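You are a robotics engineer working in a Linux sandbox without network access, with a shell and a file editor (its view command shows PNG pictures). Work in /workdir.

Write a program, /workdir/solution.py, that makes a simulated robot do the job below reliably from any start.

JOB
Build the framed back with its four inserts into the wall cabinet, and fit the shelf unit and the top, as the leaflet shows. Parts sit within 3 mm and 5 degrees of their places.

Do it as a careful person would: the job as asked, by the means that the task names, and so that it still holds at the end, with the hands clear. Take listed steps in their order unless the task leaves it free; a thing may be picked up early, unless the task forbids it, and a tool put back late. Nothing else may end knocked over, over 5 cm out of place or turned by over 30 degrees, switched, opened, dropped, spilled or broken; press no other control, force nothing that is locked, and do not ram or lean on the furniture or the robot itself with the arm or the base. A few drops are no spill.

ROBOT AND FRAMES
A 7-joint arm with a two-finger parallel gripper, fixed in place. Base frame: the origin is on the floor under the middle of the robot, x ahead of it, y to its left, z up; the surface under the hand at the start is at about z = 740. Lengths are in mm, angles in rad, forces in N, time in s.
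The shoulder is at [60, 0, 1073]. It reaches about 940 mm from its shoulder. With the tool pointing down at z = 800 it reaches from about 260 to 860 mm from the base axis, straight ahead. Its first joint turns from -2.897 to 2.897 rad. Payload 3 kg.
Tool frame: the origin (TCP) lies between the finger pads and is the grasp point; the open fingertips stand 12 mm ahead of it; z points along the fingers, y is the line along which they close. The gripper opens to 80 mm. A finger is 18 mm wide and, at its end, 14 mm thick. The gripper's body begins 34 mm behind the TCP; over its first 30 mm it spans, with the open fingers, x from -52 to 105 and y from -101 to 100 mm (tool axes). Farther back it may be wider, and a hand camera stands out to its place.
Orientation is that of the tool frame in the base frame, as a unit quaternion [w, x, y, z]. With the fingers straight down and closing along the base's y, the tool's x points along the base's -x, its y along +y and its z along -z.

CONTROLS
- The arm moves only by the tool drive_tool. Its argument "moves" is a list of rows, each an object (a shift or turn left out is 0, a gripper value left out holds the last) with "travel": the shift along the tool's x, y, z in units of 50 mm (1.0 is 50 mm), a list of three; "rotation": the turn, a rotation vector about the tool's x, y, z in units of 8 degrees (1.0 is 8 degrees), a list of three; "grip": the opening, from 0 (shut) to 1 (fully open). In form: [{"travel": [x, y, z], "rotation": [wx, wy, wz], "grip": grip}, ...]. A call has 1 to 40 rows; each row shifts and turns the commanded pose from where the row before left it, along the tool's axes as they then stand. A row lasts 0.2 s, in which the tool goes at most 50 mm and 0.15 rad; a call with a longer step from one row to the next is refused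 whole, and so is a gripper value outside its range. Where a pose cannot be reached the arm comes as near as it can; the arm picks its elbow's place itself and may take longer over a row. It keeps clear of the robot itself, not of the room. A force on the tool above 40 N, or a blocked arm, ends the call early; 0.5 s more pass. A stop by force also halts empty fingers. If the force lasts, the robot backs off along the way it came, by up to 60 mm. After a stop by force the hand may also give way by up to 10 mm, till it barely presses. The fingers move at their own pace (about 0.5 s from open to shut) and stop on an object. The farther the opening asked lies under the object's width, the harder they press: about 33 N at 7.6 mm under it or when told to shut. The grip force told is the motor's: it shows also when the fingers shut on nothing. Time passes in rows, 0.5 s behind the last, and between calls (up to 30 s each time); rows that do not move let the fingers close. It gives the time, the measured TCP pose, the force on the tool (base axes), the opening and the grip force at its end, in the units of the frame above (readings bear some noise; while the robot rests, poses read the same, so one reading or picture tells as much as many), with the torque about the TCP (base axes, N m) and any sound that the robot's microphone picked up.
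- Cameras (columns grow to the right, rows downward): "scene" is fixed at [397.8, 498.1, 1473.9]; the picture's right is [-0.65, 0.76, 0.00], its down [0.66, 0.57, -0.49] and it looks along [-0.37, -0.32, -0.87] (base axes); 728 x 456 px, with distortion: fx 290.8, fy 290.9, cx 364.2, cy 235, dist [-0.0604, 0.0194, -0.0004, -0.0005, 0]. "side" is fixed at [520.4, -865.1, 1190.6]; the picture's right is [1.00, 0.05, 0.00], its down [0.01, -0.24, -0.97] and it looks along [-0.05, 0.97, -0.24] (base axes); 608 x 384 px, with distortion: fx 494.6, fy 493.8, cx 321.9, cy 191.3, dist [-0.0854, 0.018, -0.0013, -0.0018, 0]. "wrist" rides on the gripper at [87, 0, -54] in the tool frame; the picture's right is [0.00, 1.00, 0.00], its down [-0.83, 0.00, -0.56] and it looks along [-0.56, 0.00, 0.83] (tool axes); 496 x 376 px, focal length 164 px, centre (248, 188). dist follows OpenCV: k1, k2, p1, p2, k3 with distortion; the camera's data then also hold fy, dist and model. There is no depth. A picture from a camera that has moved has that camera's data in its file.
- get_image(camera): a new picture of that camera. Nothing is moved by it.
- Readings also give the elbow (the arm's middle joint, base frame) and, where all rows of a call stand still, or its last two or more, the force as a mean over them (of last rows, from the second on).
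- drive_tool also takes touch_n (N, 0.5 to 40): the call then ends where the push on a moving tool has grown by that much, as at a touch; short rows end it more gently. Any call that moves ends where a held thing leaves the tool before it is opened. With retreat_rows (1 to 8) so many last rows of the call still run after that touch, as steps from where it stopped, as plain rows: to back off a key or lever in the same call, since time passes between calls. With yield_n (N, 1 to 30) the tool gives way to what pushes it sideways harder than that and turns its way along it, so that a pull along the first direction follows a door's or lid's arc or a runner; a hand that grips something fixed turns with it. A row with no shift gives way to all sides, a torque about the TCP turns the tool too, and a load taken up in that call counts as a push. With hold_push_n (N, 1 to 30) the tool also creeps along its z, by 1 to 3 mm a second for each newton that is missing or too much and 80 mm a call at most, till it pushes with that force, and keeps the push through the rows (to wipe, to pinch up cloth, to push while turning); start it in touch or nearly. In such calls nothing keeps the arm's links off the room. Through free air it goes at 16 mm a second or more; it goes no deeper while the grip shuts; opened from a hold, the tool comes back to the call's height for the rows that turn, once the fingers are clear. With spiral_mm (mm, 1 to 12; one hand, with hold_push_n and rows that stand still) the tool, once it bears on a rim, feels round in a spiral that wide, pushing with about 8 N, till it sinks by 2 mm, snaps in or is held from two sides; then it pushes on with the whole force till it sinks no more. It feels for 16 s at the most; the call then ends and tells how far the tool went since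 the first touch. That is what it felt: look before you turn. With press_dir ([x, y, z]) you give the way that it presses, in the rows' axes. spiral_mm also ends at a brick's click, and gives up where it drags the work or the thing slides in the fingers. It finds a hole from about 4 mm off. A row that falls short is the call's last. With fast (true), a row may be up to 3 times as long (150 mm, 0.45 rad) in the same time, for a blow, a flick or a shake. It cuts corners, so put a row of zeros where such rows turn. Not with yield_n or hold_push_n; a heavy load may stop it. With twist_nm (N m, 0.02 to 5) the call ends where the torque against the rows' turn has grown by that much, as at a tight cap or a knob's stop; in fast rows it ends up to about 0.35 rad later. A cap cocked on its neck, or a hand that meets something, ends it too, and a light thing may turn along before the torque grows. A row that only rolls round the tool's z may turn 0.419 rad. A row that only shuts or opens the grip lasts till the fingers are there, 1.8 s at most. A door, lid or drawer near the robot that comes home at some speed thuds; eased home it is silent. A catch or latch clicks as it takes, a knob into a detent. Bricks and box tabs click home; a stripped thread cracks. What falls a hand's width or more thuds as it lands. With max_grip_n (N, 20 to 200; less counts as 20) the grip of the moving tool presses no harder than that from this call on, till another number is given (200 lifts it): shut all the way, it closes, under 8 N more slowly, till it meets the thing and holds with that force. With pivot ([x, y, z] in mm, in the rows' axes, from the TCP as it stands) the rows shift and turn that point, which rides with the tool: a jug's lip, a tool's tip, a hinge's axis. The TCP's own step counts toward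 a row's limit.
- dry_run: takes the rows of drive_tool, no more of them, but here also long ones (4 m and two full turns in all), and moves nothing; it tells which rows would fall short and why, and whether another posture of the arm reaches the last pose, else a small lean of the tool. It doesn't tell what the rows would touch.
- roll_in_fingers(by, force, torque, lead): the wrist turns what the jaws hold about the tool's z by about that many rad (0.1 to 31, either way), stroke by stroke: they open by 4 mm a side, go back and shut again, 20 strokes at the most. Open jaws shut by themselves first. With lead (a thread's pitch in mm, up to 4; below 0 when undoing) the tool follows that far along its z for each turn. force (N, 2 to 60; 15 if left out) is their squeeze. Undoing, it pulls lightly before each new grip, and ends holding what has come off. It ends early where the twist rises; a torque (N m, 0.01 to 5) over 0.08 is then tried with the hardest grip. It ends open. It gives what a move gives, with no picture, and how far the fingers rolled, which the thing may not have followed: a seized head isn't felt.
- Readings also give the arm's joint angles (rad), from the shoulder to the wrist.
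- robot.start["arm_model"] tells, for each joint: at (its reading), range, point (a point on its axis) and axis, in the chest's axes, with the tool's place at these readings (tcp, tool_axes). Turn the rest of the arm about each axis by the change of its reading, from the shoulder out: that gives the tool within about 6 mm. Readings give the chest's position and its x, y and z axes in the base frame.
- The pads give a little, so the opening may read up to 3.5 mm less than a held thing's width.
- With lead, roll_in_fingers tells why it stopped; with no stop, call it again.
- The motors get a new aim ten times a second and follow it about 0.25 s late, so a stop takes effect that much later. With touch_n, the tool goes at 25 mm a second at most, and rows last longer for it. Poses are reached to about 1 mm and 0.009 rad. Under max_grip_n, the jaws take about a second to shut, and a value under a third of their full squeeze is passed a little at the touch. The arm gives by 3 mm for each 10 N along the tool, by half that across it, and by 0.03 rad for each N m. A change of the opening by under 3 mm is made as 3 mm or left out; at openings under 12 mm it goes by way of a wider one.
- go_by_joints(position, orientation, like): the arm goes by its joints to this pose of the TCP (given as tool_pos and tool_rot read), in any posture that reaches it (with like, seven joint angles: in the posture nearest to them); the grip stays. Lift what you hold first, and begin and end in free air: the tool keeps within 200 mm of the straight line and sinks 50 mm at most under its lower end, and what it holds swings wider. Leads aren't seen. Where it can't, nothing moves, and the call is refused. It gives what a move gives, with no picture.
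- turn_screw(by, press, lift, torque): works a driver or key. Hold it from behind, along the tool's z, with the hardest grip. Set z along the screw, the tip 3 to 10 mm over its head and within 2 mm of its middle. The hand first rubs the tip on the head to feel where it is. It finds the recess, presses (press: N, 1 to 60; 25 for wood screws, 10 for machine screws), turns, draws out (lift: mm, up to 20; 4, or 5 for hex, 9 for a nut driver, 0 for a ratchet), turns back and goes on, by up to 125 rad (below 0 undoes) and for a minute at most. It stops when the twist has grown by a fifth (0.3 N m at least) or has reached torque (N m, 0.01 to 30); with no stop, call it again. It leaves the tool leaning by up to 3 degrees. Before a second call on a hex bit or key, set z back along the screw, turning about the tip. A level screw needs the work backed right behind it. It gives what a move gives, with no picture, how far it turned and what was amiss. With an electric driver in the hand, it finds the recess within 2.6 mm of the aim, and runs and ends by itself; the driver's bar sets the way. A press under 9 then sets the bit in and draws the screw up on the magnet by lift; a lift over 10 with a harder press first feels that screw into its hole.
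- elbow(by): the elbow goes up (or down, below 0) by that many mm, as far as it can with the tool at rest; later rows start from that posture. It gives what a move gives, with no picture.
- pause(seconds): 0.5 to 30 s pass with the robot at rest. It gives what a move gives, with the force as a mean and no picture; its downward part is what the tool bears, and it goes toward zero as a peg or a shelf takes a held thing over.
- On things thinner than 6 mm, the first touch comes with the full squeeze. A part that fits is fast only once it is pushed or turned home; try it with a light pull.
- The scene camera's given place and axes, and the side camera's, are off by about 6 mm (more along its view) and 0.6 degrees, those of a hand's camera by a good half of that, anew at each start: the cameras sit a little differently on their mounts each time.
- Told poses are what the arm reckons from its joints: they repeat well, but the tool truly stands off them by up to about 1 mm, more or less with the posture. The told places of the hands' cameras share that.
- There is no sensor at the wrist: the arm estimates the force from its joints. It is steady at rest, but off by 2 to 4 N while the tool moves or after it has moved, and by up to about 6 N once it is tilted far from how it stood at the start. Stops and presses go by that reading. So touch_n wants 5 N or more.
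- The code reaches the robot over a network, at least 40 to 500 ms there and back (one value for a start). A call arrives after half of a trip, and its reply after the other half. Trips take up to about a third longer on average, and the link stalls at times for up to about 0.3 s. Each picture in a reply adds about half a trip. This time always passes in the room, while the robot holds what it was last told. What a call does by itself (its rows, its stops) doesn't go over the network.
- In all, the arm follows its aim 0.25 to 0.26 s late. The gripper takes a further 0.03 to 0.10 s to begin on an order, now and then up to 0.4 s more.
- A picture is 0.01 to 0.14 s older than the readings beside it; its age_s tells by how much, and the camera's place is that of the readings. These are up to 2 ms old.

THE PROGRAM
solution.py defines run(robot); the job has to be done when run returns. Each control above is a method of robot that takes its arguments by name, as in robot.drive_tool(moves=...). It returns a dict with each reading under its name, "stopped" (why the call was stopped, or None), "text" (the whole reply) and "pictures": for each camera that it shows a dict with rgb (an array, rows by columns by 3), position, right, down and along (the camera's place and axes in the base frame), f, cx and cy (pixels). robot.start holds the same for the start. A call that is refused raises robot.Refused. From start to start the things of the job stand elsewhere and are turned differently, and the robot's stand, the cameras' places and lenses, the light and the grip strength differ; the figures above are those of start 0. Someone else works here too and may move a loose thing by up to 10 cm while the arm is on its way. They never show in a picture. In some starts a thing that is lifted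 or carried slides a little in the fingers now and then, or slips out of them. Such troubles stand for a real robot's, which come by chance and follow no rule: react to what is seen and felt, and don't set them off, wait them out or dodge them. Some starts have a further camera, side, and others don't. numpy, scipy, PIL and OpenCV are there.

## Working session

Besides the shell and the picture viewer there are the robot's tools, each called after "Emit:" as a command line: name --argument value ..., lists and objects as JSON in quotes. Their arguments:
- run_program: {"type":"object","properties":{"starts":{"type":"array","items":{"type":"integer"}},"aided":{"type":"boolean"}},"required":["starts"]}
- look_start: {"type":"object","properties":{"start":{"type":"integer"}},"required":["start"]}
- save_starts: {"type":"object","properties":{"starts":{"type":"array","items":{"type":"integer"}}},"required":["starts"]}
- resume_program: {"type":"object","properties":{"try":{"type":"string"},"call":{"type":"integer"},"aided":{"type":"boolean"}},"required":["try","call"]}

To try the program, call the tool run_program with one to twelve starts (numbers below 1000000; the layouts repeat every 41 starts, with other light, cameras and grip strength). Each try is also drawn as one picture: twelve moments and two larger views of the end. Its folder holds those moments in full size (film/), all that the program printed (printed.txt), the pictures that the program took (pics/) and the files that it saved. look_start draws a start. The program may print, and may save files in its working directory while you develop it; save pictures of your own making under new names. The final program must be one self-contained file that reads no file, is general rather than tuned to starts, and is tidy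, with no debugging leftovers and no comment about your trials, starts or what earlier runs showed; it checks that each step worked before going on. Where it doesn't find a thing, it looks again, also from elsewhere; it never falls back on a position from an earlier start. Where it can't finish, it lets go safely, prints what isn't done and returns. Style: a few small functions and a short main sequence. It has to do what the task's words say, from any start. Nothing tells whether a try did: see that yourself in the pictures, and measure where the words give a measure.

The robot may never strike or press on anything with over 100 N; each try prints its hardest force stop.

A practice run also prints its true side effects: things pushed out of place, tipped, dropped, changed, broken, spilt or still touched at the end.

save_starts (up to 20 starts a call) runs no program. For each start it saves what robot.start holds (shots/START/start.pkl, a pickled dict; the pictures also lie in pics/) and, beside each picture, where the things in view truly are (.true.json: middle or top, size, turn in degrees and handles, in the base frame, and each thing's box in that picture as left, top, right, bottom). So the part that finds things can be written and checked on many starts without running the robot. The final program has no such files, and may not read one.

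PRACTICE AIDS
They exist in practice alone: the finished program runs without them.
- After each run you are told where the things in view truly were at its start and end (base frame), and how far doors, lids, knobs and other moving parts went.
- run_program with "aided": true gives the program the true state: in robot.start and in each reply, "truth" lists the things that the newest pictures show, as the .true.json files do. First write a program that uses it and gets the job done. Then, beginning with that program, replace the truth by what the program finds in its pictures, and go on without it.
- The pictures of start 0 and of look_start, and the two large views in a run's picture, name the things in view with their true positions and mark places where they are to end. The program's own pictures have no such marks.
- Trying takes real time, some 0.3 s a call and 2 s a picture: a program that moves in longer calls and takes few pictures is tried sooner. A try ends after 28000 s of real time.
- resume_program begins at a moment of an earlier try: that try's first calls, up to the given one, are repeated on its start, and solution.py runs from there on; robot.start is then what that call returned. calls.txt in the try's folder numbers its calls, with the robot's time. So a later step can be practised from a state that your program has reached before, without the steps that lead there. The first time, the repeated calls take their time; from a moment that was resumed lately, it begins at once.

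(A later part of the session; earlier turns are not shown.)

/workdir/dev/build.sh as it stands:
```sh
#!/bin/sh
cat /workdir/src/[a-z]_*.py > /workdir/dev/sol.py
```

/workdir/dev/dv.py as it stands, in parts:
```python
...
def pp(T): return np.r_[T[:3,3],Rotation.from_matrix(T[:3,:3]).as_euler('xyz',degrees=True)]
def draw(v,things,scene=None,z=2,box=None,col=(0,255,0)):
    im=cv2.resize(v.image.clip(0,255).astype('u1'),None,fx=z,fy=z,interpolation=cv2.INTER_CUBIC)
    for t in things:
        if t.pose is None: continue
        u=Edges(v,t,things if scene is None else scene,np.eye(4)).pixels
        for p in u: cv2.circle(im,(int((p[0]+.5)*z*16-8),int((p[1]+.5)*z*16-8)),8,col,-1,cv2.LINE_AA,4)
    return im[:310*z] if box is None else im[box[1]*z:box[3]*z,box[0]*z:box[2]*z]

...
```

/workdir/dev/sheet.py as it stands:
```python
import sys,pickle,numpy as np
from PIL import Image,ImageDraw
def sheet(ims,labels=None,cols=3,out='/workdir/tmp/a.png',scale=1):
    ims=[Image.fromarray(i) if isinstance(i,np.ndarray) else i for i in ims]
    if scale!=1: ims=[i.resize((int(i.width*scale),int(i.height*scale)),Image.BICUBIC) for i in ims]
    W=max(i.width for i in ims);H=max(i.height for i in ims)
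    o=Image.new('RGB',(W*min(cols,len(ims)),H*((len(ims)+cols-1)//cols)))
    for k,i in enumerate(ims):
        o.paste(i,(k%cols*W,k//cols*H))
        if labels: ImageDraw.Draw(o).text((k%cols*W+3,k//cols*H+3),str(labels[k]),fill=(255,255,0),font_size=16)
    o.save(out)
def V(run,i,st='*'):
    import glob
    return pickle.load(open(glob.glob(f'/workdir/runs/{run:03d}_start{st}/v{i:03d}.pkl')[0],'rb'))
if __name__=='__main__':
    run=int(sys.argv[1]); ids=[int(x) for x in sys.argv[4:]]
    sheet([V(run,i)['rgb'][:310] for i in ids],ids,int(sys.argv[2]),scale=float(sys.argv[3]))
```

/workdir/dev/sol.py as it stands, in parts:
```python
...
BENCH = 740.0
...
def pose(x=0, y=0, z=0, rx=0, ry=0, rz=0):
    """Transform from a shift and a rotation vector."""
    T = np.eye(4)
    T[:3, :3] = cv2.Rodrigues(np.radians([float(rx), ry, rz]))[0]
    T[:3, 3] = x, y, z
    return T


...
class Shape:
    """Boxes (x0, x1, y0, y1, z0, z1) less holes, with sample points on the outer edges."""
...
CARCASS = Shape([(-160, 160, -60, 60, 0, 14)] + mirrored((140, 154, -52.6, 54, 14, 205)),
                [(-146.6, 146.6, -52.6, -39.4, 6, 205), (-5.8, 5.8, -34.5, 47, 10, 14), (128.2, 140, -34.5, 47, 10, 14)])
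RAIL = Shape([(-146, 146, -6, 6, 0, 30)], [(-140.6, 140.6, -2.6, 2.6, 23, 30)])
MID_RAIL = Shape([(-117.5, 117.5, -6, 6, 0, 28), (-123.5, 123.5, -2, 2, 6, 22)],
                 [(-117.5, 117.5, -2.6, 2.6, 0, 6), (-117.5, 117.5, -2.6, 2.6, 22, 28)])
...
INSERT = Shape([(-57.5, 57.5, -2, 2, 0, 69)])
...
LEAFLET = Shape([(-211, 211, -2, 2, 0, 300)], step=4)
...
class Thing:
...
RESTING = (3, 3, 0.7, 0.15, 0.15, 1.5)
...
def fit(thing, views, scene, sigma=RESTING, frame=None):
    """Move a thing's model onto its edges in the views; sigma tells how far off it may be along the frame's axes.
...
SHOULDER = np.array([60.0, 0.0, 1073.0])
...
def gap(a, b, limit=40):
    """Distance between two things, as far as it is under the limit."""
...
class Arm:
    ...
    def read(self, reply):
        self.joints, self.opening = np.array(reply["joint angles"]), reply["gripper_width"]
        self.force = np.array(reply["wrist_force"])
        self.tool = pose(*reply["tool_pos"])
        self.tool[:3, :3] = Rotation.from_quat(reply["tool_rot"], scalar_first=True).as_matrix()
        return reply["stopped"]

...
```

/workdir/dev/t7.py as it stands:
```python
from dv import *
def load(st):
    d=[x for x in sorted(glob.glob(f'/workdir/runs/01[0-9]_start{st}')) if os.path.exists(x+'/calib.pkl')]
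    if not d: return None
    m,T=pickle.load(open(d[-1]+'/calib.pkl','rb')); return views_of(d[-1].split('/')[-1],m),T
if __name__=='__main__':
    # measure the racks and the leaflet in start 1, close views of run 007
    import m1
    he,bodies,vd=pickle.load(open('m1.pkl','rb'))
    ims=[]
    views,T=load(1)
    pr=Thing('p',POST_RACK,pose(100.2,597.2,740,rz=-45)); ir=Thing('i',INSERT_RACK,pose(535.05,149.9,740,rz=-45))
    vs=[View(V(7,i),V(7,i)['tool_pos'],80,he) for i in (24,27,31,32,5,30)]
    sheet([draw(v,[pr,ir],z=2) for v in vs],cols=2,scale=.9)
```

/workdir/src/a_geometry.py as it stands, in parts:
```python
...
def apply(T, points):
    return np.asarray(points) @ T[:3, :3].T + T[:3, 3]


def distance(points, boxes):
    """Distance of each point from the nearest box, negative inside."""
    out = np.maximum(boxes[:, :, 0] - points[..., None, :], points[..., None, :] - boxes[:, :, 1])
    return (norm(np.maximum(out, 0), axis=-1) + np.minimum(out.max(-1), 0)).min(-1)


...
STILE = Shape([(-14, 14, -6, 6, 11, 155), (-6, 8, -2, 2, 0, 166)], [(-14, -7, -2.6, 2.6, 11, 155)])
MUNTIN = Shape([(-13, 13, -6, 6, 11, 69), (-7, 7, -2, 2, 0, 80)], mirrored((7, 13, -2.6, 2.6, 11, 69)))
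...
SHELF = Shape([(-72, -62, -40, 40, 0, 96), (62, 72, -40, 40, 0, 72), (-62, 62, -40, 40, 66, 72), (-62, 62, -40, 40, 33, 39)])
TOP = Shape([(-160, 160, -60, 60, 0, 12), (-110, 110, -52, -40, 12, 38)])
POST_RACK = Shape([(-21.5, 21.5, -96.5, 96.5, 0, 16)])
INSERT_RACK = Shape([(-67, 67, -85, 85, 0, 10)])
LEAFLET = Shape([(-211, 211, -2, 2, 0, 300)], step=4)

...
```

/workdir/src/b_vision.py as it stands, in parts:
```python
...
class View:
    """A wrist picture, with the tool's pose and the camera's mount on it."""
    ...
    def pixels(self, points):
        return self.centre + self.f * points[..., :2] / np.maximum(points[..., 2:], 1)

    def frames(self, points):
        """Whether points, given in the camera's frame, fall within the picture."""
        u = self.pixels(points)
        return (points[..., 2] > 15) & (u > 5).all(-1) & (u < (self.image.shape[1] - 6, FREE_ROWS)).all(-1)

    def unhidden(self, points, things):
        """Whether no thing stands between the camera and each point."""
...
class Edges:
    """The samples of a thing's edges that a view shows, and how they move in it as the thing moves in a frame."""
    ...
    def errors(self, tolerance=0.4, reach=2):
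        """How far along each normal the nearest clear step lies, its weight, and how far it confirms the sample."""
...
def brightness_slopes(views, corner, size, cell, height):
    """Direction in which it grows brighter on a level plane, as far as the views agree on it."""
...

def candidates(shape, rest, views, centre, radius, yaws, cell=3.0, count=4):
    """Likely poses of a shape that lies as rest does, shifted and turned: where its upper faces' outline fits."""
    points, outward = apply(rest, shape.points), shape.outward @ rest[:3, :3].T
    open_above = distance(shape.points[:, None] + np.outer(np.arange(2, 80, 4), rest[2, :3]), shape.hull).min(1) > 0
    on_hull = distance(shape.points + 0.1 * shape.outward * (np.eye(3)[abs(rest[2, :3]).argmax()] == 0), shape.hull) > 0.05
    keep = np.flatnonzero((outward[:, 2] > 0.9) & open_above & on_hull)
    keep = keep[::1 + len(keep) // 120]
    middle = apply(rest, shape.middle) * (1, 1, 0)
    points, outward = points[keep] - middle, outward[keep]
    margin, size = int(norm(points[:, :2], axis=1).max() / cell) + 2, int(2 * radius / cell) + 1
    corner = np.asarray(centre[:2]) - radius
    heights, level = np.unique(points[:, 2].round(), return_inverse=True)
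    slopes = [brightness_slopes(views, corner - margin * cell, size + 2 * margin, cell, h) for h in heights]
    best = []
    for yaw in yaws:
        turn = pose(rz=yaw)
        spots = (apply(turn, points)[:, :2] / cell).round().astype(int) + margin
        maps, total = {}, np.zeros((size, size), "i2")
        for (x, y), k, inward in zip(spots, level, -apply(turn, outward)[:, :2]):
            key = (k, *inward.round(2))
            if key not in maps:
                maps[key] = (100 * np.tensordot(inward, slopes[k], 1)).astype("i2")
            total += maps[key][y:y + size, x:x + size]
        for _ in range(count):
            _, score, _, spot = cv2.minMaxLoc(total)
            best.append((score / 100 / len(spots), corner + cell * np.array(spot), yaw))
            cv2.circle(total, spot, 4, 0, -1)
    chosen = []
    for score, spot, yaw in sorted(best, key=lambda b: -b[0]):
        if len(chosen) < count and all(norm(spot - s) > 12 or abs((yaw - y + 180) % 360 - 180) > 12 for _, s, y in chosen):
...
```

View /workdir/tmp/a.png

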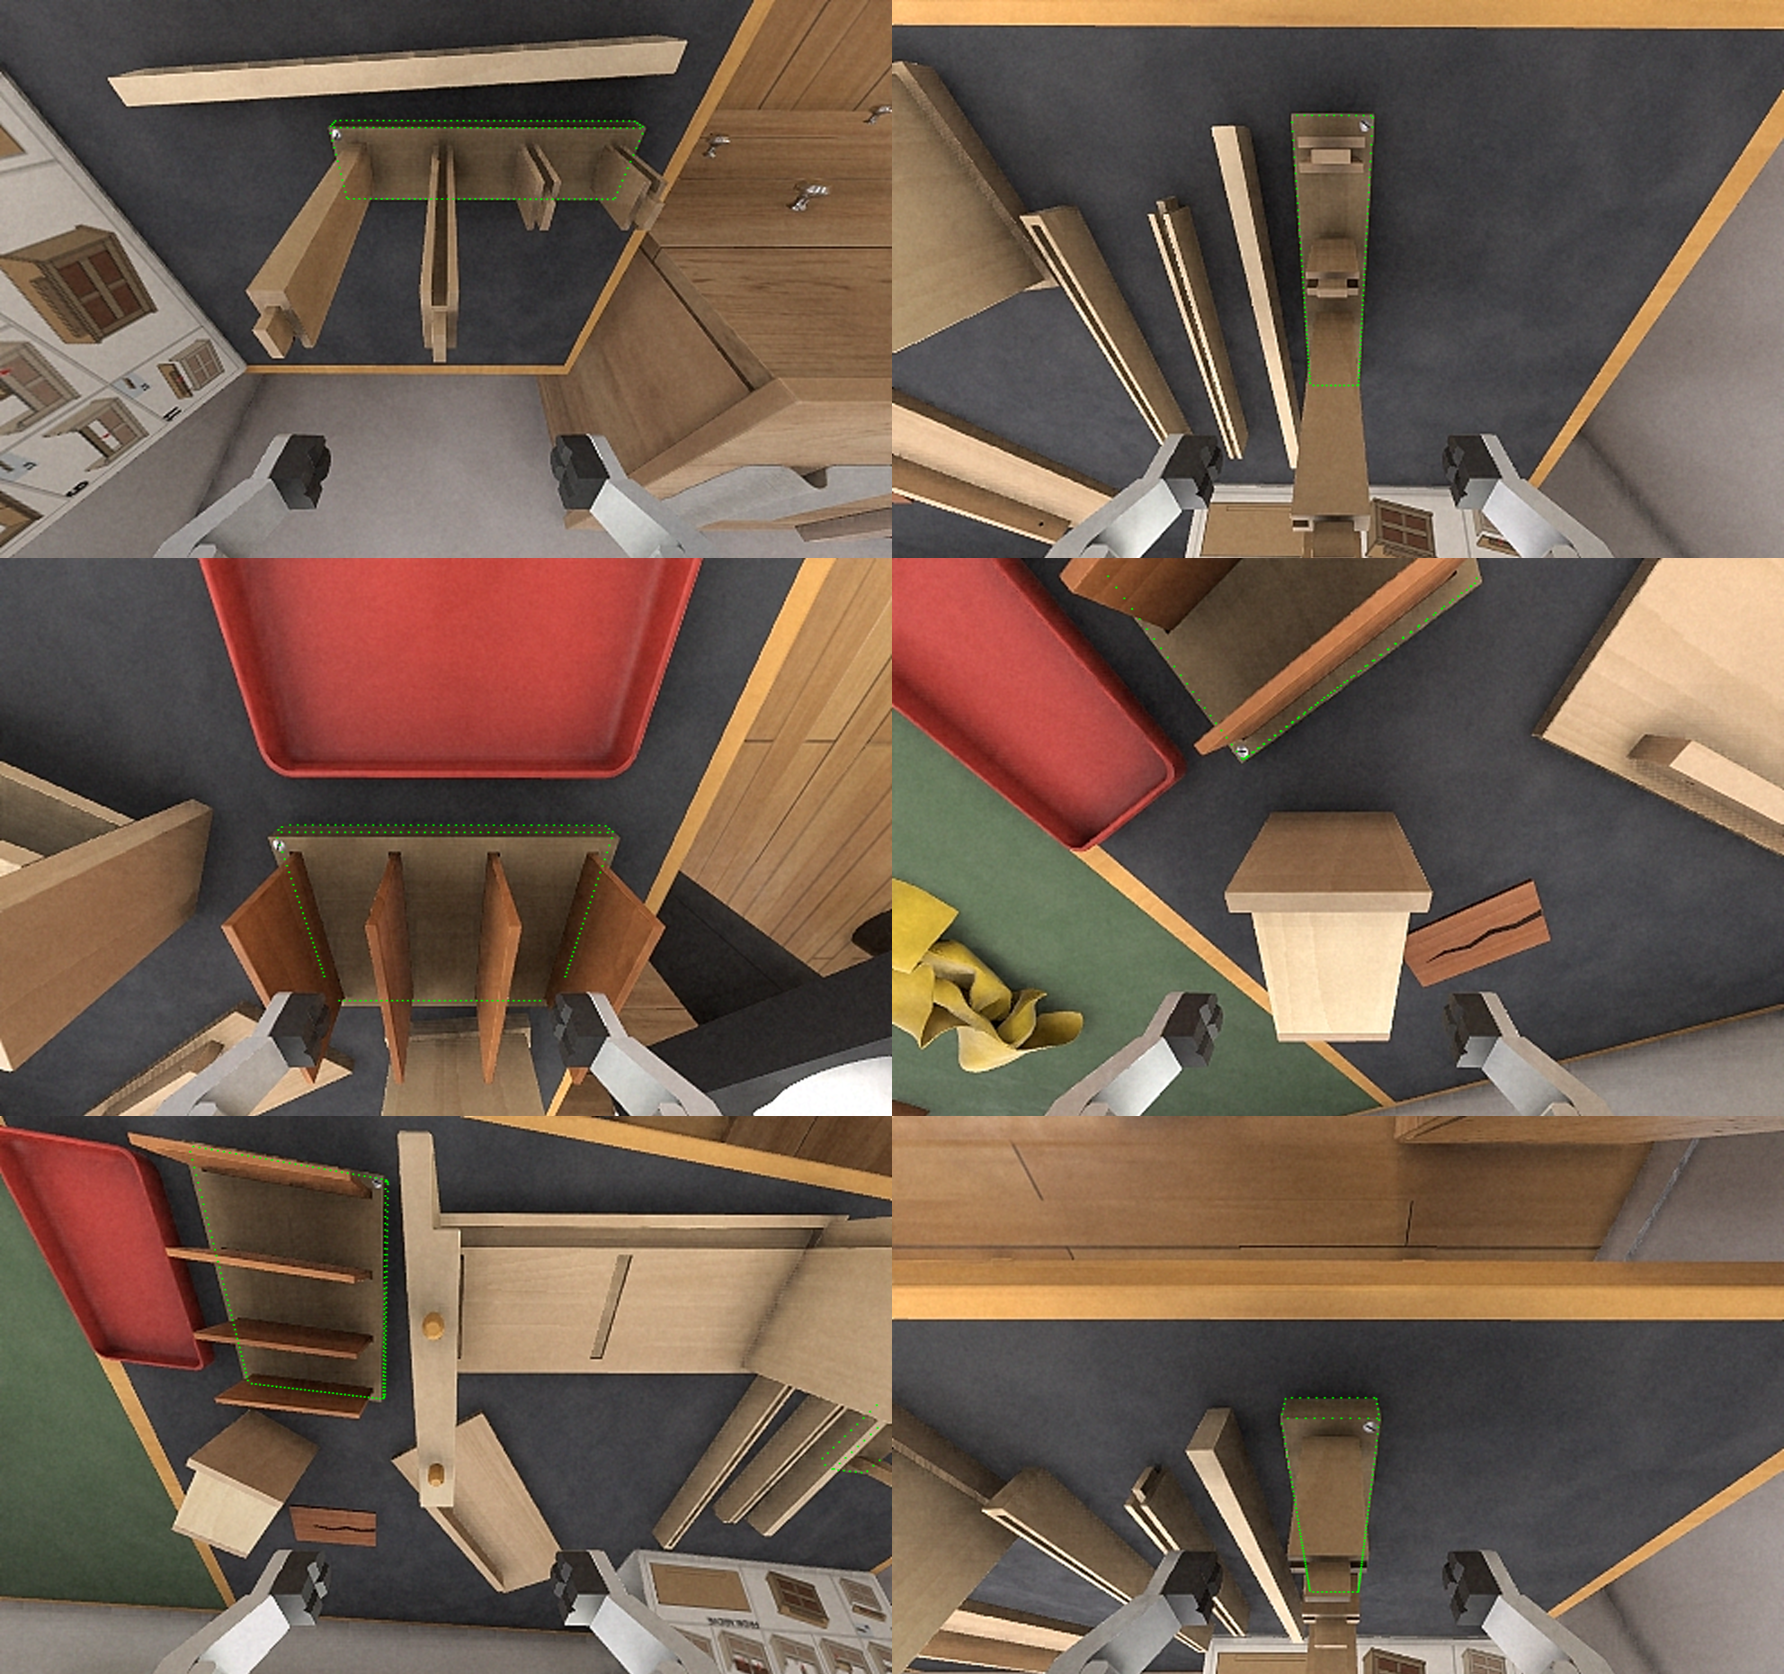

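```bash
cd /workdir/dev; cat > t8.py <<'EOF'
from dv import *
from t7 import load
from scipy.optimize import minimize
import m1
he,bodies,vd=pickle.load(open('m1.pkl','rb'))
vs=[View(V(7,i),V(7,i)['tool_pos'],80,he) for i in (5,31,32,33,34,35)]
sv,T=load(1)
def quality(t,views,scene,tol=.6):
    s=0;n=0
    for v in views:
        e=Edges(v,t,scene,np.eye(4))
        if len(e.edge): er,w,c=e.errors(reach=3); s+=(c/(1+(er/tol)**2)).sum(); n+=e.worth.sum()
    return s/n
R=pose(535.05,149.9,740.3,rz=-45)
scene=[Thing('i',INSERT,R@pose(0,y,2.7)) for y in (-75,-25,25,75)]+[Thing('c',CARCASS,T)]
best=[]
for a in (63,64.5,66):
  for b in (86,87.5,89):
    for h in (10,12,14,16):
        t=Thing('r',Shape([(-a,a,-b,b,0,h)]),R); best.append((quality(t,vs+sv[3:7],scene,1),a,b,h))
best.sort(reverse=True); print(best[:3])
r=minimize(lambda x:-quality(Thing('r',Shape([(-x[0],x[0],-x[1],x[1],0,x[2])]),R@pose(x[3],x[4])),vs+sv[3:7],scene),np.r_[best[0][1:],0,0],method='Nelder-Mead',options=dict(initial_simplex=np.r_[best[0][1:],0,0]+np.r_[np.zeros((1,5)),np.eye(5)],maxfev=120)); print(r.x,r.fun)
# leaflet
for st in (1,0,22,37,14):
    sv,T=load(st)
    for s,P in candidates(LEAFLET,pose(z=BENCH,rx=-30),sv,T[:2,3],700,range(0,360,2),cell=4,count=1):
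        t=Thing('l',LEAFLET,P); q=fit(t,sv,[],(6,6,3,1,.2,2)); print(st,s,q,pp(t.pose))
EOF
python t8.py
```

```text
[(np.float64(0.6437516796172987), 66, 86, 14), (np.float64(0.5734823937329533), 66, 86, 16), (np.float64(0.4394528548491323), 66, 86, 12)]
[66.52 86.12 15.04  0.07  0.26] -0.7854196753567827
1 0.24349056603773583 0.14031652311870385 [178.25 -75.41 745.61 -29.97   1.55 -86.62]
0 0.2010377358490566 0.16671212601989605 [643.73 384.6  740.57 -29.28   0.61 -43.83]
22 0.21839622641509432 0.0323949904239082 [  34.57 -149.03  740.36  -30.     -0.   -150.21]
37 0.1817924528301887 0.06463033190930939 [  1.37 159.19 739.05 -30.34  -0.24 -27.69]
14 0.2240566037735849 0.1033557120009819 [-52.01 122.12 737.88 -28.44  -0.15   4.5 ]
```

```bash
cd /workdir/src; python - <<'EOF'
p='b_vision.py'; s=open(p).read()
a=s.index('def candidates'); b=s.index('    margin, size =')
s=s[:a]+'''def outline(shape, rest):
    """Points on the rims of the faces that look up as the shape lies, and their directions into these faces."""
    faces = shape.outward[:, :, None] * rest[:3, :3].T
    upper = faces[np.arange(len(faces)), faces[:, :, 2].argmax(1)]
    sideways = faces.sum(1) - upper
    beside = shape.points + 0.1 * sideways @ rest[:3, :3]
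    above = shape.points[:, None] + np.outer(np.arange(2, 80, 4), rest[2, :3])
    keep = np.flatnonzero((upper[:, 2] > 0.4) & (distance(beside, shape.hull) > 0.05)
                          & (distance(above, shape.hull).min(1) > 0))
    keep = keep[::1 + len(keep) // 150]
    return apply(rest, shape.points[keep]), -sideways[keep, :2] / norm(sideways[keep, :2], axis=1, keepdims=True)


def candidates(shape, rest, views, centre, radius, yaws, cell=3.0, count=4):
    """Likely poses of a shape that lies as in rest, but shifted and turned: where its outline fits the views."""
    middle = apply(rest, shape.middle) * (1, 1, 0)
    points, inward = outline(shape, rest)
    points -= middle
'''+s[b:]
s=s.replace("for (x, y), k, inward in zip(spots, level, -apply(turn, outward)[:, :2]):","for (x, y), k, way in zip(spots, level, inward @ turn[:2, :2].T):").replace("key = (k, *inward.round(2))","key = (k, *way.round(2))").replace("np.tensordot(inward, slopes[k], 1)","np.tensordot(way, slopes[k], 1)")
open(p,'w').write(s)
p='a_geometry.py'; s=open(p).read()
s=s.replace("INSERT_RACK = Shape([(-67, 67, -85, 85, 0, 10)])","INSERT_RACK = Shape([(-66.5, 66.5, -86, 86, 0, 15)])")
s=s.replace("LEAFLET = Shape([(-211, 211, -2, 2, 0, 300)], step=4)","LEAFLET = Shape([(-211, 211, 0, 3, 0, 300)], step=6)")
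open(p,'w').write(s)
EOF
../dev/build.sh; cd ../dev; cat > t8.py <<'EOF'
from dv import *
from t7 import load
ims=[]
for st in (1,0,22,37,14,5):
    sv,T=load(st); t0=time.time(); R=[]
    for s,P in candidates(LEAFLET,pose(z=BENCH,rx=-30),sv,T[:2,3],600,range(0,360,2),cell=5,count=2):
        t=Thing('l',LEAFLET,P); q=fit(t,sv,[],(6,6,3,1,.2,2)); print(st,'%.2f %.2f'%(s,q),pp(t.pose),time.time()-t0); R.append((q,t))
    ims.append(draw(sv[7],[max(R,key=lambda r:r[0])[1]],z=1))
sheet(ims,cols=3)
EOF
python t8.py
```

```text
1 0.29 0.94 [272.19 824.15 744.24 -30.09  -0.06 -46.49] 6.766686201095581
1 0.19 0.56 [375.41 132.98 739.73 -29.99   0.14 134.94] 6.833734512329102
0 0.29 0.93 [339.75 751.31 740.68 -29.8    0.   -50.36] 6.678516149520874
0 0.19 0.51 [431.66  77.94 738.33 -29.86   0.12 134.97] 6.733370065689087
22 0.26 0.74 [714.41 382.8  742.39 -29.93  -0.23 -89.73] 6.933670520782471
22 0.18 0.30 [360.49 155.37 738.63 -29.79   0.18 -89.95] 7.0613486766815186
37 0.27 0.80 [635.55 739.42 744.01 -30.17   0.01 -92.57] 5.493169784545898
37 0.20 0.42 [259.19 530.6  740.79 -30.03  -0.26  90.02] 5.54655647277832
14 0.24 0.79 [293.   909.76 744.67 -30.02  -0.05 -49.06] 6.753462791442871
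14 0.20 0.43 [192.92 457.06 740.44 -29.15   0.3  135.23] 6.8194122314453125
5 0.27 0.85 [204.59 827.27 745.02 -30.19  -0.17 -46.5 ] 6.218369245529175
5 0.20 0.34 [133.05 359.82 740.38 -29.94  -0.02 -45.  ] 6.280773401260376
```

View /workdir/tmp/a.png

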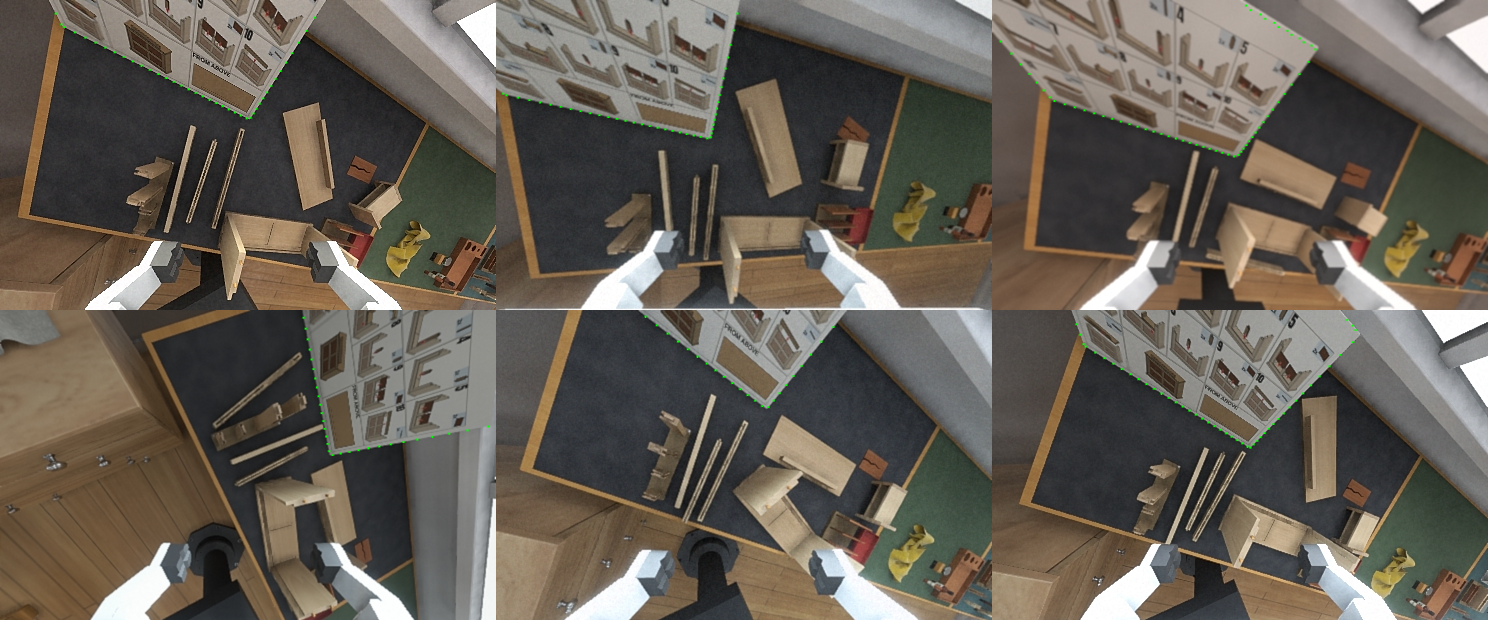

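```bash
cd /workdir/src; sed -i 's/0, 3, 0, 300)\], step=6)/0, 3, 0, 300)], step=15)/' a_geometry.py; ../dev/build.sh; cd ../dev; cat > t9.py <<'EOF'
from dv import *
from t7 import load
import json
POSTS=[(MUNTIN,pose(0,-81,5)),(MUNTIN,pose(0,-27,5)),(STILE,pose(0,27,5,rz=180)),(STILE,pose(0,81,5))]
INSERTS=[(INSERT,pose(0,y,3)) for y in (-75,-25,25,75)]
def loaded(rack,contents):
    return Shape([*rack.hull,*(apply(T,b.T).T.round(2) for s,T in contents for b in s.hull)])
PR=loaded(POST_RACK,POSTS); IR=loaded(INSERT_RACK,INSERTS)
BAR=Shape([(-146,146,-6,6,0,30)])
def locate(name,shape,rest,views,scene,centre,turn=360,count=4,cell=3,sig=RESTING):
    R=[]
    for s,P in candidates(shape,rest,views,centre,560,range(0,turn,2),cell=cell,count=count):
        t=Thing(name,shape,P)
        if min(gap(t,o) for o in scene)<-4: continue
        R.append((fit(t,views,scene,sig),s,t))
    R.sort(key=lambda r:-r[0]); return R
for st in map(int,sys.argv[1:]):
    L=load(st)
    if L is None: continue
    views,T=L; scene=[Thing('carcass',CARCASS,T)]; c=T[:2,3]+150*(T[:2,3]-SHOULDER[:2])/norm(T[:2,3]-SHOULDER[:2]); t0=time.time(); out=f'{st}:'
    for name,shape,rest,turn,cell in (('leaf',LEAFLET,pose(z=BENCH+3,rx=-30),360,5),('top',TOP,pose(z=BENCH),360,3),('shelf',SHELF,pose(z=BENCH),360,3),('ir',IR,pose(z=BENCH),180,3),('pr',PR,pose(z=BENCH),360,3)):
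        R=locate(name,shape,rest,views,scene,c,turn,6,cell,RESTING if name!='leaf' else (6,6,3,1,.2,2))
        out+=f' {name} '+','.join('%.2f(%.2f)'%r[:2] for r in R[:2])
        if R: scene.append(R[0][2])
    print(out,'%.0fs'%(time.time()-t0),flush=True)
    pickle.dump([(t.name,t.pose) for t in scene],open(f'/workdir/tmp/sc{st}.pkl','wb'))
EOF
(python t9.py $(seq 0 2 39) > ../tmp/o1.txt 2>&1 &  python t9.py $(seq 1 2 39) > ../tmp/o2.txt 2>&1; wait); cat ../tmp/o1.txt ../tmp/o2.txt
```

```text
0: leaf 0.88(0.29),0.62(0.17) top 0.87(0.67),0.86(0.51) shelf 0.76(0.59),0.76(0.35) ir 0.77(0.18),0.77(0.26) pr 0.71(0.34),0.51(0.25) 14s
2: leaf 0.84(0.23),0.49(0.18) top 0.95(0.70),0.78(0.54) shelf 0.93(0.62),0.68(0.40) ir 0.89(0.23),0.89(0.35) pr 0.85(0.40),0.66(0.22) 14s
4: leaf 0.81(0.25),0.54(0.22) top 0.91(0.58),0.91(0.39) shelf 0.84(0.70),0.56(0.37) ir 0.85(0.22),0.85(0.22) pr 0.73(0.28),0.48(0.20) 14s
6: leaf 0.82(0.22),0.60(0.18) top 0.82(0.68),0.82(0.52) shelf 0.80(0.60),0.57(0.44) ir 0.80(0.34),0.79(0.20) pr 0.77(0.45),0.56(0.24) 13s
8: leaf 0.89(0.29),0.37(0.17) top 0.79(0.68),0.79(0.53) shelf 0.83(0.55),0.62(0.37) ir 0.81(0.30),0.80(0.19) pr 0.76(0.38),0.51(0.23) 14s
10: leaf 0.83(0.27),0.63(0.18) top 0.92(0.70),0.76(0.51) shelf 0.88(0.66),0.61(0.34) ir 0.84(0.20),0.83(0.32) pr 0.83(0.36),0.60(0.22) 15s
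12: leaf 0.91(0.29),0.67(0.18) top 0.89(0.69),0.89(0.53) shelf 0.89(0.56),0.67(0.39) ir 0.84(0.17),0.84(0.30) pr 0.81(0.39),0.57(0.23) 14s
14: leaf 0.80(0.25),0.44(0.17) top 0.85(0.68),0.85(0.51) shelf 0.82(0.62),0.60(0.38) ir 0.79(0.38),0.62(0.27) pr 0.78(0.38),0.59(0.21) 14s
16: leaf 0.82(0.28),0.47(0.18) top 0.85(0.58),0.85(0.40) shelf 0.75(0.53),0.55(0.33) ir 0.74(0.33),0.74(0.22) pr 0.69(0.38),0.45(0.22) 13s
18: leaf 0.87(0.27),0.45(0.18) top 0.84(0.54),0.30(0.44) shelf 0.80(0.58),0.57(0.33) ir 0.79(0.25),0.79(0.37) pr 0.69(0.35),0.48(0.22) 14s
20: leaf 0.88(0.27),0.48(0.17) top 0.90(0.50),0.90(0.68) shelf 0.82(0.29),0.82(0.26) ir 0.83(0.23),0.83(0.37) pr 0.78(0.38),0.57(0.22) 15s
22: leaf 0.73(0.27),0.38(0.18) top 0.73(0.51),0.73(0.68) shelf 0.70(0.60),0.51(0.40) ir 0.68(0.34),0.67(0.21) pr 0.62(0.30),0.41(0.21) 17s
24: leaf 0.83(0.24),0.56(0.17) top 0.87(0.54),0.87(0.69) shelf 0.82(0.58),0.81(0.34) ir 0.86(0.24),0.86(0.36) pr 0.79(0.40),0.59(0.22) 16s
26: leaf 0.85(0.28),0.47(0.17) top 0.90(0.51),0.90(0.72) shelf 0.84(0.69),0.63(0.42) ir 0.81(0.19),0.81(0.33) pr 0.79(0.31),0.55(0.20) 16s
30: leaf 0.91(0.28),0.53(0.19) top 0.93(0.69),0.93(0.51) shelf 0.84(0.60),0.69(0.34) ir 0.85(0.30),0.84(0.17) pr 0.82(0.39),0.58(0.21) 16s
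32: leaf 0.80(0.27),0.34(0.18) top 0.84(0.52),0.84(0.53) shelf 0.73(0.59),0.68(0.35) ir 0.76(0.29),0.76(0.19) pr 0.68(0.34),0.49(0.20) 16s
34: leaf 0.87(0.30),0.53(0.18) top 0.86(0.69),0.86(0.50) shelf 0.86(0.54),0.69(0.29) ir 0.84(0.36),0.59(0.28) pr 0.75(0.37),0.49(0.20) 15s
36: leaf 0.91(0.27),0.49(0.23) top 0.91(0.53),0.91(0.70) shelf 0.86(0.58),0.58(0.38) ir 0.88(0.35),0.88(0.23) pr 0.78(0.39),0.53(0.23) 16s
38: leaf 0.91(0.27),0.63(0.18) top 0.94(0.73),0.73(0.56) shelf 0.91(0.63),0.73(0.42) ir 0.85(0.29),0.56(0.22) pr 0.82(0.39),0.61(0.21) 14s
1: leaf 0.91(0.29),0.54(0.17) top 0.92(0.46),0.92(0.63) shelf 0.92(0.54),0.63(0.37) ir 0.90(0.36),0.90(0.22) pr 0.83(0.37),0.58(0.24) 14s
3: leaf 0.90(0.27),0.56(0.18) top 0.95(0.71),0.80(0.54) shelf 0.91(0.56),0.71(0.38) ir 0.89(0.30),0.89(0.16) pr 0.87(0.29),0.23(0.20) 13s
5: leaf 0.85(0.27),0.40(0.18) top 0.92(0.52),0.92(0.69) shelf 0.85(0.65),0.72(0.37) ir 0.86(0.33),0.86(0.19) pr 0.82(0.41),0.64(0.20) 14s
7: leaf 0.83(0.27),0.46(0.20) top 0.89(0.46),0.89(0.64) shelf 0.70(0.56),0.70(0.36) ir 0.77(0.34),0.76(0.22) pr 0.76(0.38),0.51(0.24) 14s
9: leaf 0.90(0.28),0.60(0.18) top 0.87(0.53),0.87(0.52) shelf 0.81(0.50),0.54(0.31) ir 0.76(0.28),0.75(0.18) pr 0.75(0.37),0.50(0.22) 14s
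11: leaf 0.85(0.24),0.40(0.18) top 0.93(0.72),0.91(0.56) shelf 0.83(0.54),0.83(0.32) ir 0.84(0.23),0.84(0.36) pr 0.83(0.39),0.59(0.20) 14s
13: leaf 0.90(0.31),0.52(0.20) top 0.89(0.53),0.89(0.68) shelf 0.90(0.53),0.72(0.33) ir 0.79(0.23),0.79(0.36) pr 0.79(0.41),0.56(0.24) 14s
15: leaf 0.90(0.29),0.62(0.17) top 0.93(0.72),0.93(0.53) shelf 0.86(0.53),0.64(0.32) ir 0.85(0.33),0.58(0.23) pr 0.86(0.37),0.63(0.24) 14s
17: leaf 0.86(0.28),0.54(0.18) top 0.89(0.48),0.89(0.66) shelf 0.83(0.50),0.83(0.30) ir 0.81(0.24),0.81(0.39) pr 0.76(0.39),0.56(0.20) 14s
21: leaf 0.86(0.27),0.56(0.19) top 0.93(0.71),0.93(0.52) shelf 0.87(0.57),0.61(0.37) ir 0.85(0.37),0.85(0.24) pr 0.83(0.42),0.58(0.24) 14s
23: leaf 0.85(0.28),0.58(0.18) top 0.89(0.71),0.89(0.51) shelf 0.83(0.57),0.60(0.41) ir 0.84(0.35),0.84(0.22) pr 0.80(0.34),0.56(0.24) 16s
25: leaf 0.90(0.27),0.50(0.18) top 0.91(0.70),0.91(0.55) shelf 0.88(0.61),0.66(0.37) ir 0.85(0.32),0.85(0.19) pr 0.80(0.32),0.63(0.21) 16s
29: leaf 0.89(0.25),0.64(0.21) top 0.92(0.63),0.92(0.46) shelf 0.88(0.51),0.88(0.33) ir 0.84(0.21),0.84(0.38) pr 0.78(0.38),0.57(0.23) 16s
31: leaf 0.87(0.27),0.43(0.18) top 0.95(0.71),0.77(0.54) shelf 0.89(0.70),0.65(0.34) ir 0.88(0.34),0.88(0.20) pr 0.84(0.39),0.57(0.20) 16s
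35: leaf 0.83(0.28),0.47(0.20) top 0.84(0.38),0.84(0.53) shelf 0.76(0.50),0.72(0.31) ir 0.78(0.32),0.77(0.24) pr 0.69(0.34),0.44(0.22) 15s
37: leaf 0.79(0.27),0.48(0.20) top 0.88(0.47),0.88(0.69) shelf 0.78(0.48),0.60(0.32) ir 0.82(0.39),0.82(0.23) pr 0.75(0.32),0.47(0.20) 17s
39: leaf 0.88(0.31),0.53(0.18) top 0.94(0.72),0.78(0.54) shelf 0.85(0.52),0.66(0.34) ir 0.88(0.34),0.61(0.23) pr 0.86(0.30),0.60(0.22) 17s
```

```bash
cd /workdir/src; python - <<'EOF'
p='b_vision.py'; s=open(p).read()
a=s.index('def candidates')
s=s[:a]+'''def candidates(shape, rest, views, centre, radius, count=4):
    """Likely poses of a shape that lies as in rest, but shifted and turned: where its outline fits the views."""
    rest = pose(*-apply(rest, shape.middle)[:2]) @ rest
    points, inward = outline(shape, rest)
    cell = 5.0 if shape.radius > 220 else 3.0
    margin, size = int(shape.radius / cell) + 2, int(2 * radius / cell) + 1
    corner = np.asarray(centre[:2]) - radius
    heights, level = np.unique(points[:, 2].round(), return_inverse=True)
    slopes = [brightness_slopes(views, corner - margin * cell, size + 2 * margin, cell, h) for h in heights]
    best, best_yaw = np.zeros((2, size, size), "i2")
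    for yaw in range(0, 360, 2):
        turn = pose(rz=yaw)[:2, :2].T
        spots = (points[:, :2] @ turn / cell).round().astype(int) + margin
        maps, total = {}, np.zeros_like(best)
        for (x, y), k, way in zip(spots, level, inward @ turn):
            key = (k, *way.round(2))
            if key not in maps:
                maps[key] = (100 * np.tensordot(way, slopes[k], 1)).astype("i2")
            total += maps[key][y:y + size, x:x + size]
        best_yaw[total > best] = yaw
        best = np.maximum(best, total)
    for _ in range(count):
        x, y = cv2.minMaxLoc(best)[3]
        place = pose(*corner + cell * np.array([x, y]), rz=best_yaw[y, x])
        footprint = cv2.convexHull(((apply(place, points)[:, :2] - corner) / cell).round().astype("i4"))
        cv2.polylines(cv2.fillConvexPoly(best, footprint, 0), [footprint], True, 0, 3)
        yield place @ rest


'''
open(p,'w').write(s)
EOF
../dev/build.sh; cd ../dev; cat > t10.py <<'EOF'
from dv import *
from t7 import load
POSTS=[(MUNTIN,pose(0,-81,5)),(MUNTIN,pose(0,-27,5)),(STILE,pose(0,27,5,rz=180)),(STILE,pose(0,81,5))]
INSERTS=[(INSERT,pose(0,y,3)) for y in (-75,-25,25,75)]
def loaded(rack,contents):
    return Shape([*rack.hull,*(apply(T,b.T).T.round(2) for s,T in contents for b in s.hull)])
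PR=loaded(POST_RACK,POSTS); IR=loaded(INSERT_RACK,INSERTS)
TR=Shape([(-146,146,-6,6,0,30)],[(-140.6,140.6,-2.6,2.6,0,7)])
SH=dict(carcass=CARCASS,leaf=LEAFLET,top=TOP,shelf=SHELF,ir=IR,pr=PR)
def scene_of(st): return [Thing(n,SH[n],T) for n,T in pickle.load(open(f'/workdir/tmp/sc{st}.pkl','rb'))]
if __name__=='__main__':
  for st in map(int,sys.argv[1:]):
    L=load(st)
    if L is None: continue
    views,T=L; scene=scene_of(st); c=T[:2,3]+150*(T[:2,3]-SHOULDER[:2])/norm(T[:2,3]-SHOULDER[:2]); t0=time.time(); out=f'{st}:'
    bars=[]
    for k,P in enumerate(candidates(MID_RAIL,pose(z=BENCH),views,c,560,10)):
        t=Thing('b',MID_RAIL,P)
        if min(gap(t,o) for o in scene+[b for _,_,b in bars])>-2: bars.append((fit(t,views,scene,(8,2,.7,.1,.1,1),P),k,t))
    bars.sort(key=lambda b:-b[0]); out+=str([f'{b[0]:.2f}/{b[1]}' for b in bars[:5]]); bars=[b[2] for b in bars[:3]]
    for b in bars:
        out+=' | '
        for sh in (RAIL,MID_RAIL,TR):
            t=Thing('t',sh,b.pose); q=fit(t,views,scene+[o for o in bars if o is not b],(15,1,.5,.1,.1,.5),b.pose); out+='%.2f '%q
    print(out,'%.0fs'%(time.time()-t0),flush=True)
EOF
(python t10.py $(seq 0 2 39) > ../tmp/o1.txt 2>&1 &  python t10.py $(seq 1 2 39) > ../tmp/o2.txt 2>&1; wait); cat ../tmp/o1.txt ../tmp/o2.txt | tr -d "'"
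```

```text
0:[0.80/3, 0.78/2, 0.66/0] | 0.85 0.80 0.82  | 0.56 0.78 0.57  | 0.72 0.67 0.93  4s
2:[0.90/7, 0.79/0, 0.67/5, 0.47/4, 0.41/2] | 0.68 0.90 0.70  | 0.84 0.79 0.97  | 0.60 0.69 0.48  3s
4:[0.86/3, 0.76/2, 0.64/1, 0.59/4, 0.27/7] | 0.64 0.87 0.68  | 0.89 0.77 0.91  | 0.72 0.64 0.78  5s
6:[0.81/4, 0.76/5, 0.58/7, 0.56/1, 0.30/0] | 0.88 0.82 0.89  | 0.63 0.77 0.68  | 0.60 0.52 0.37  3s
8:[0.82/1, 0.74/2, 0.61/0, 0.11/8] | 0.61 0.82 0.63  | 0.84 0.75 0.83  | 0.71 0.62 0.90  4s
10:[0.84/3, 0.84/4, 0.61/0, 0.53/8, 0.17/7] | 0.61 0.84 0.65  | 0.89 0.83 0.90  | 0.76 0.62 0.84  4s
12:[0.91/2, 0.90/1, 0.67/0] | 0.69 0.91 0.69  | 0.80 0.91 0.84  | 0.71 0.69 0.97  5s
14:[0.83/2, 0.78/1, 0.62/0, 0.24/7] | 0.79 0.83 0.85  | 0.65 0.80 0.71  | 0.60 0.63 0.84  5s
16:[0.82/0, 0.80/5, 0.63/6, 0.62/2, 0.13/8] | 0.81 0.82 0.78  | 0.57 0.80 0.61  | 0.54 0.64 0.43  4s
18:[0.83/5, 0.82/2, 0.60/0, 0.55/6, 0.27/3] | 0.64 0.83 0.63  | 0.86 0.82 0.78  | 0.64 0.60 0.85  4s
20:[0.91/0, 0.88/2, 0.64/1, 0.35/4] | 0.89 0.92 0.85  | 0.68 0.87 0.71  | 0.72 0.64 0.94  3s
22:[0.70/0, 0.69/6, 0.54/2, 0.14/5, 0.10/9] | 0.72 0.70 0.61  | 0.52 0.70 0.54  | 0.57 0.53 0.68  4s
24:[0.87/2, 0.86/4, 0.62/0, 0.62/7] | 0.63 0.87 0.62  | 0.94 0.86 0.91  | 0.73 0.64 0.93  5s
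26:[0.82/2, 0.80/3, 0.59/7, 0.55/1] | 0.89 0.83 0.91  | 0.59 0.81 0.68  | 0.43 0.58 0.44  4s
30:[0.87/1, 0.85/2, 0.67/0, 0.25/4, 0.14/6] | 0.91 0.87 0.95  | 0.63 0.85 0.71  | 0.76 0.65 0.95  5s
32:[0.71/1, 0.71/3, 0.61/0, 0.53/6, 0.49/9] | 0.76 0.71 0.64  | 0.61 0.71 0.62  | 0.65 0.62 0.89  5s
34:[0.87/1, 0.85/2, 0.75/0, 0.50/3, 0.24/7] | 0.62 0.87 0.71  | 0.93 0.85 0.95  | 0.78 0.74 0.90  4s
36:[0.90/0, 0.82/1, 0.64/2, 0.21/4, 0.19/6] | 0.77 0.90 0.78  | 0.87 0.81 0.92  | 0.75 0.64 0.96  5s
38:[0.91/2, 0.90/1, 0.70/0, 0.54/9, 0.23/4] | 0.94 0.91 0.93  | 0.67 0.90 0.71  | 0.76 0.70 0.96  5s
1:[0.96/3, 0.93/2, 0.81/0, 0.61/6] | 0.82 0.96 0.81  | 0.87 0.93 0.88  | 0.86 0.81 0.97  4s
3:[0.93/2, 0.90/3, 0.73/1, 0.37/4] | 0.94 0.93 0.87  | 0.61 0.90 0.69  | 0.83 0.73 0.97  3s
5:[0.89/3, 0.85/1, 0.69/0, 0.64/6, 0.20/5] | 0.80 0.88 0.86  | 0.72 0.85 0.73  | 0.69 0.67 0.89  4s
7:[0.73/1, 0.71/4, 0.58/0, 0.55/6, 0.27/3] | 0.54 0.73 0.59  | 0.72 0.73 0.78  | 0.53 0.61 0.79  4s
9:[0.87/0, 0.83/4, 0.52/1, 0.17/6] | 0.92 0.87 0.86  | 0.62 0.83 0.68  | 0.68 0.56 0.80  4s
11:[0.87/0, 0.80/2, 0.66/5, 0.62/1] | 0.84 0.87 0.87  | 0.68 0.86 0.65  | 0.62 0.64 0.58  4s
13:[0.95/0, 0.86/2, 0.65/1, 0.39/5, 0.39/8] | 0.77 0.95 0.81  | 0.90 0.86 0.93  | 0.78 0.66 0.97  5s
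15:[0.92/2, 0.91/1, 0.73/0, 0.64/6, 0.18/7] | 0.68 0.92 0.69  | 0.94 0.91 0.95  | 0.81 0.76 0.90  4s
17:[0.82/1, 0.74/2, 0.57/0, 0.52/4, 0.15/9] | 0.80 0.82 0.80  | 0.62 0.79 0.62  | 0.65 0.58 0.88  4s
21:[0.90/4, 0.86/3, 0.74/0, 0.46/6, 0.34/2] | 0.68 0.91 0.69  | 0.72 0.87 0.74  | 0.67 0.73 0.88  4s
23:[0.90/6, 0.84/0, 0.68/1, 0.57/5, 0.24/2] | 0.66 0.90 0.70  | 0.93 0.85 0.82  | 0.80 0.68 0.97  3s
25:[0.86/1, 0.85/3, 0.66/0, 0.59/5] | 0.64 0.87 0.67  | 0.91 0.85 0.80  | 0.64 0.65 0.79  3s
29:[0.92/2, 0.89/3, 0.74/0, 0.61/7, 0.24/5] | 0.73 0.92 0.79  | 0.81 0.88 0.86  | 0.79 0.75 0.86  5s
31:[0.93/2, 0.90/4, 0.75/0, 0.61/5, 0.23/3] | 0.79 0.93 0.84  | 0.63 0.90 0.66  | 0.66 0.73 0.83  4s
35:[0.74/3, 0.68/2, 0.54/0, 0.54/7, 0.46/6] | 0.81 0.74 0.73  | 0.58 0.68 0.60  | 0.60 0.53 0.83  4s
37:[0.85/5, 0.70/1, 0.66/0, 0.45/8, 0.28/7] | 0.60 0.84 0.58  | 0.60 0.70 0.80  | 0.74 0.68 0.82  4s
39:[0.90/5, 0.86/4, 0.61/3, 0.61/0, 0.26/2] | 0.65 0.90 0.69  | 0.93 0.87 0.95  | 0.54 0.59 0.49  4s
```

```bash
cd /workdir/dev; cat > t11.py <<'EOF'
from t10 import *
ims=[];lab=[]
for st in map(int,sys.argv[1:]):
    views,T=load(st); scene=scene_of(st); pr=scene[-1].pose
    x,y=np.meshgrid(np.arange(-200,330,1.5),np.arange(-230,230,1.5)); G=apply(pr,np.dstack([x,-y,np.full(x.shape,29)]))
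    L=[]
    for v in views:
        P=apply(inv(v.camera),G); u=v.pixels(P).astype('f4'); g=cv2.remap(v.image.mean(2),u[...,0],u[...,1],cv2.INTER_LINEAR)
        ok=v.frames(P)&v.unhidden(G.reshape(-1,3),[v.hand]+scene).reshape(x.shape)
        L.append(np.where(ok,g,255))
    m=np.min(L,0); ims.append(np.dstack([np.clip(m*1.3,0,255)]*3).astype('u1')); lab.append(st)
sheet(ims,lab,4)
EOF
python t11.py 0 2 6 11 16 22 26 32 35 37 39 21
```

```text
(no output)
```

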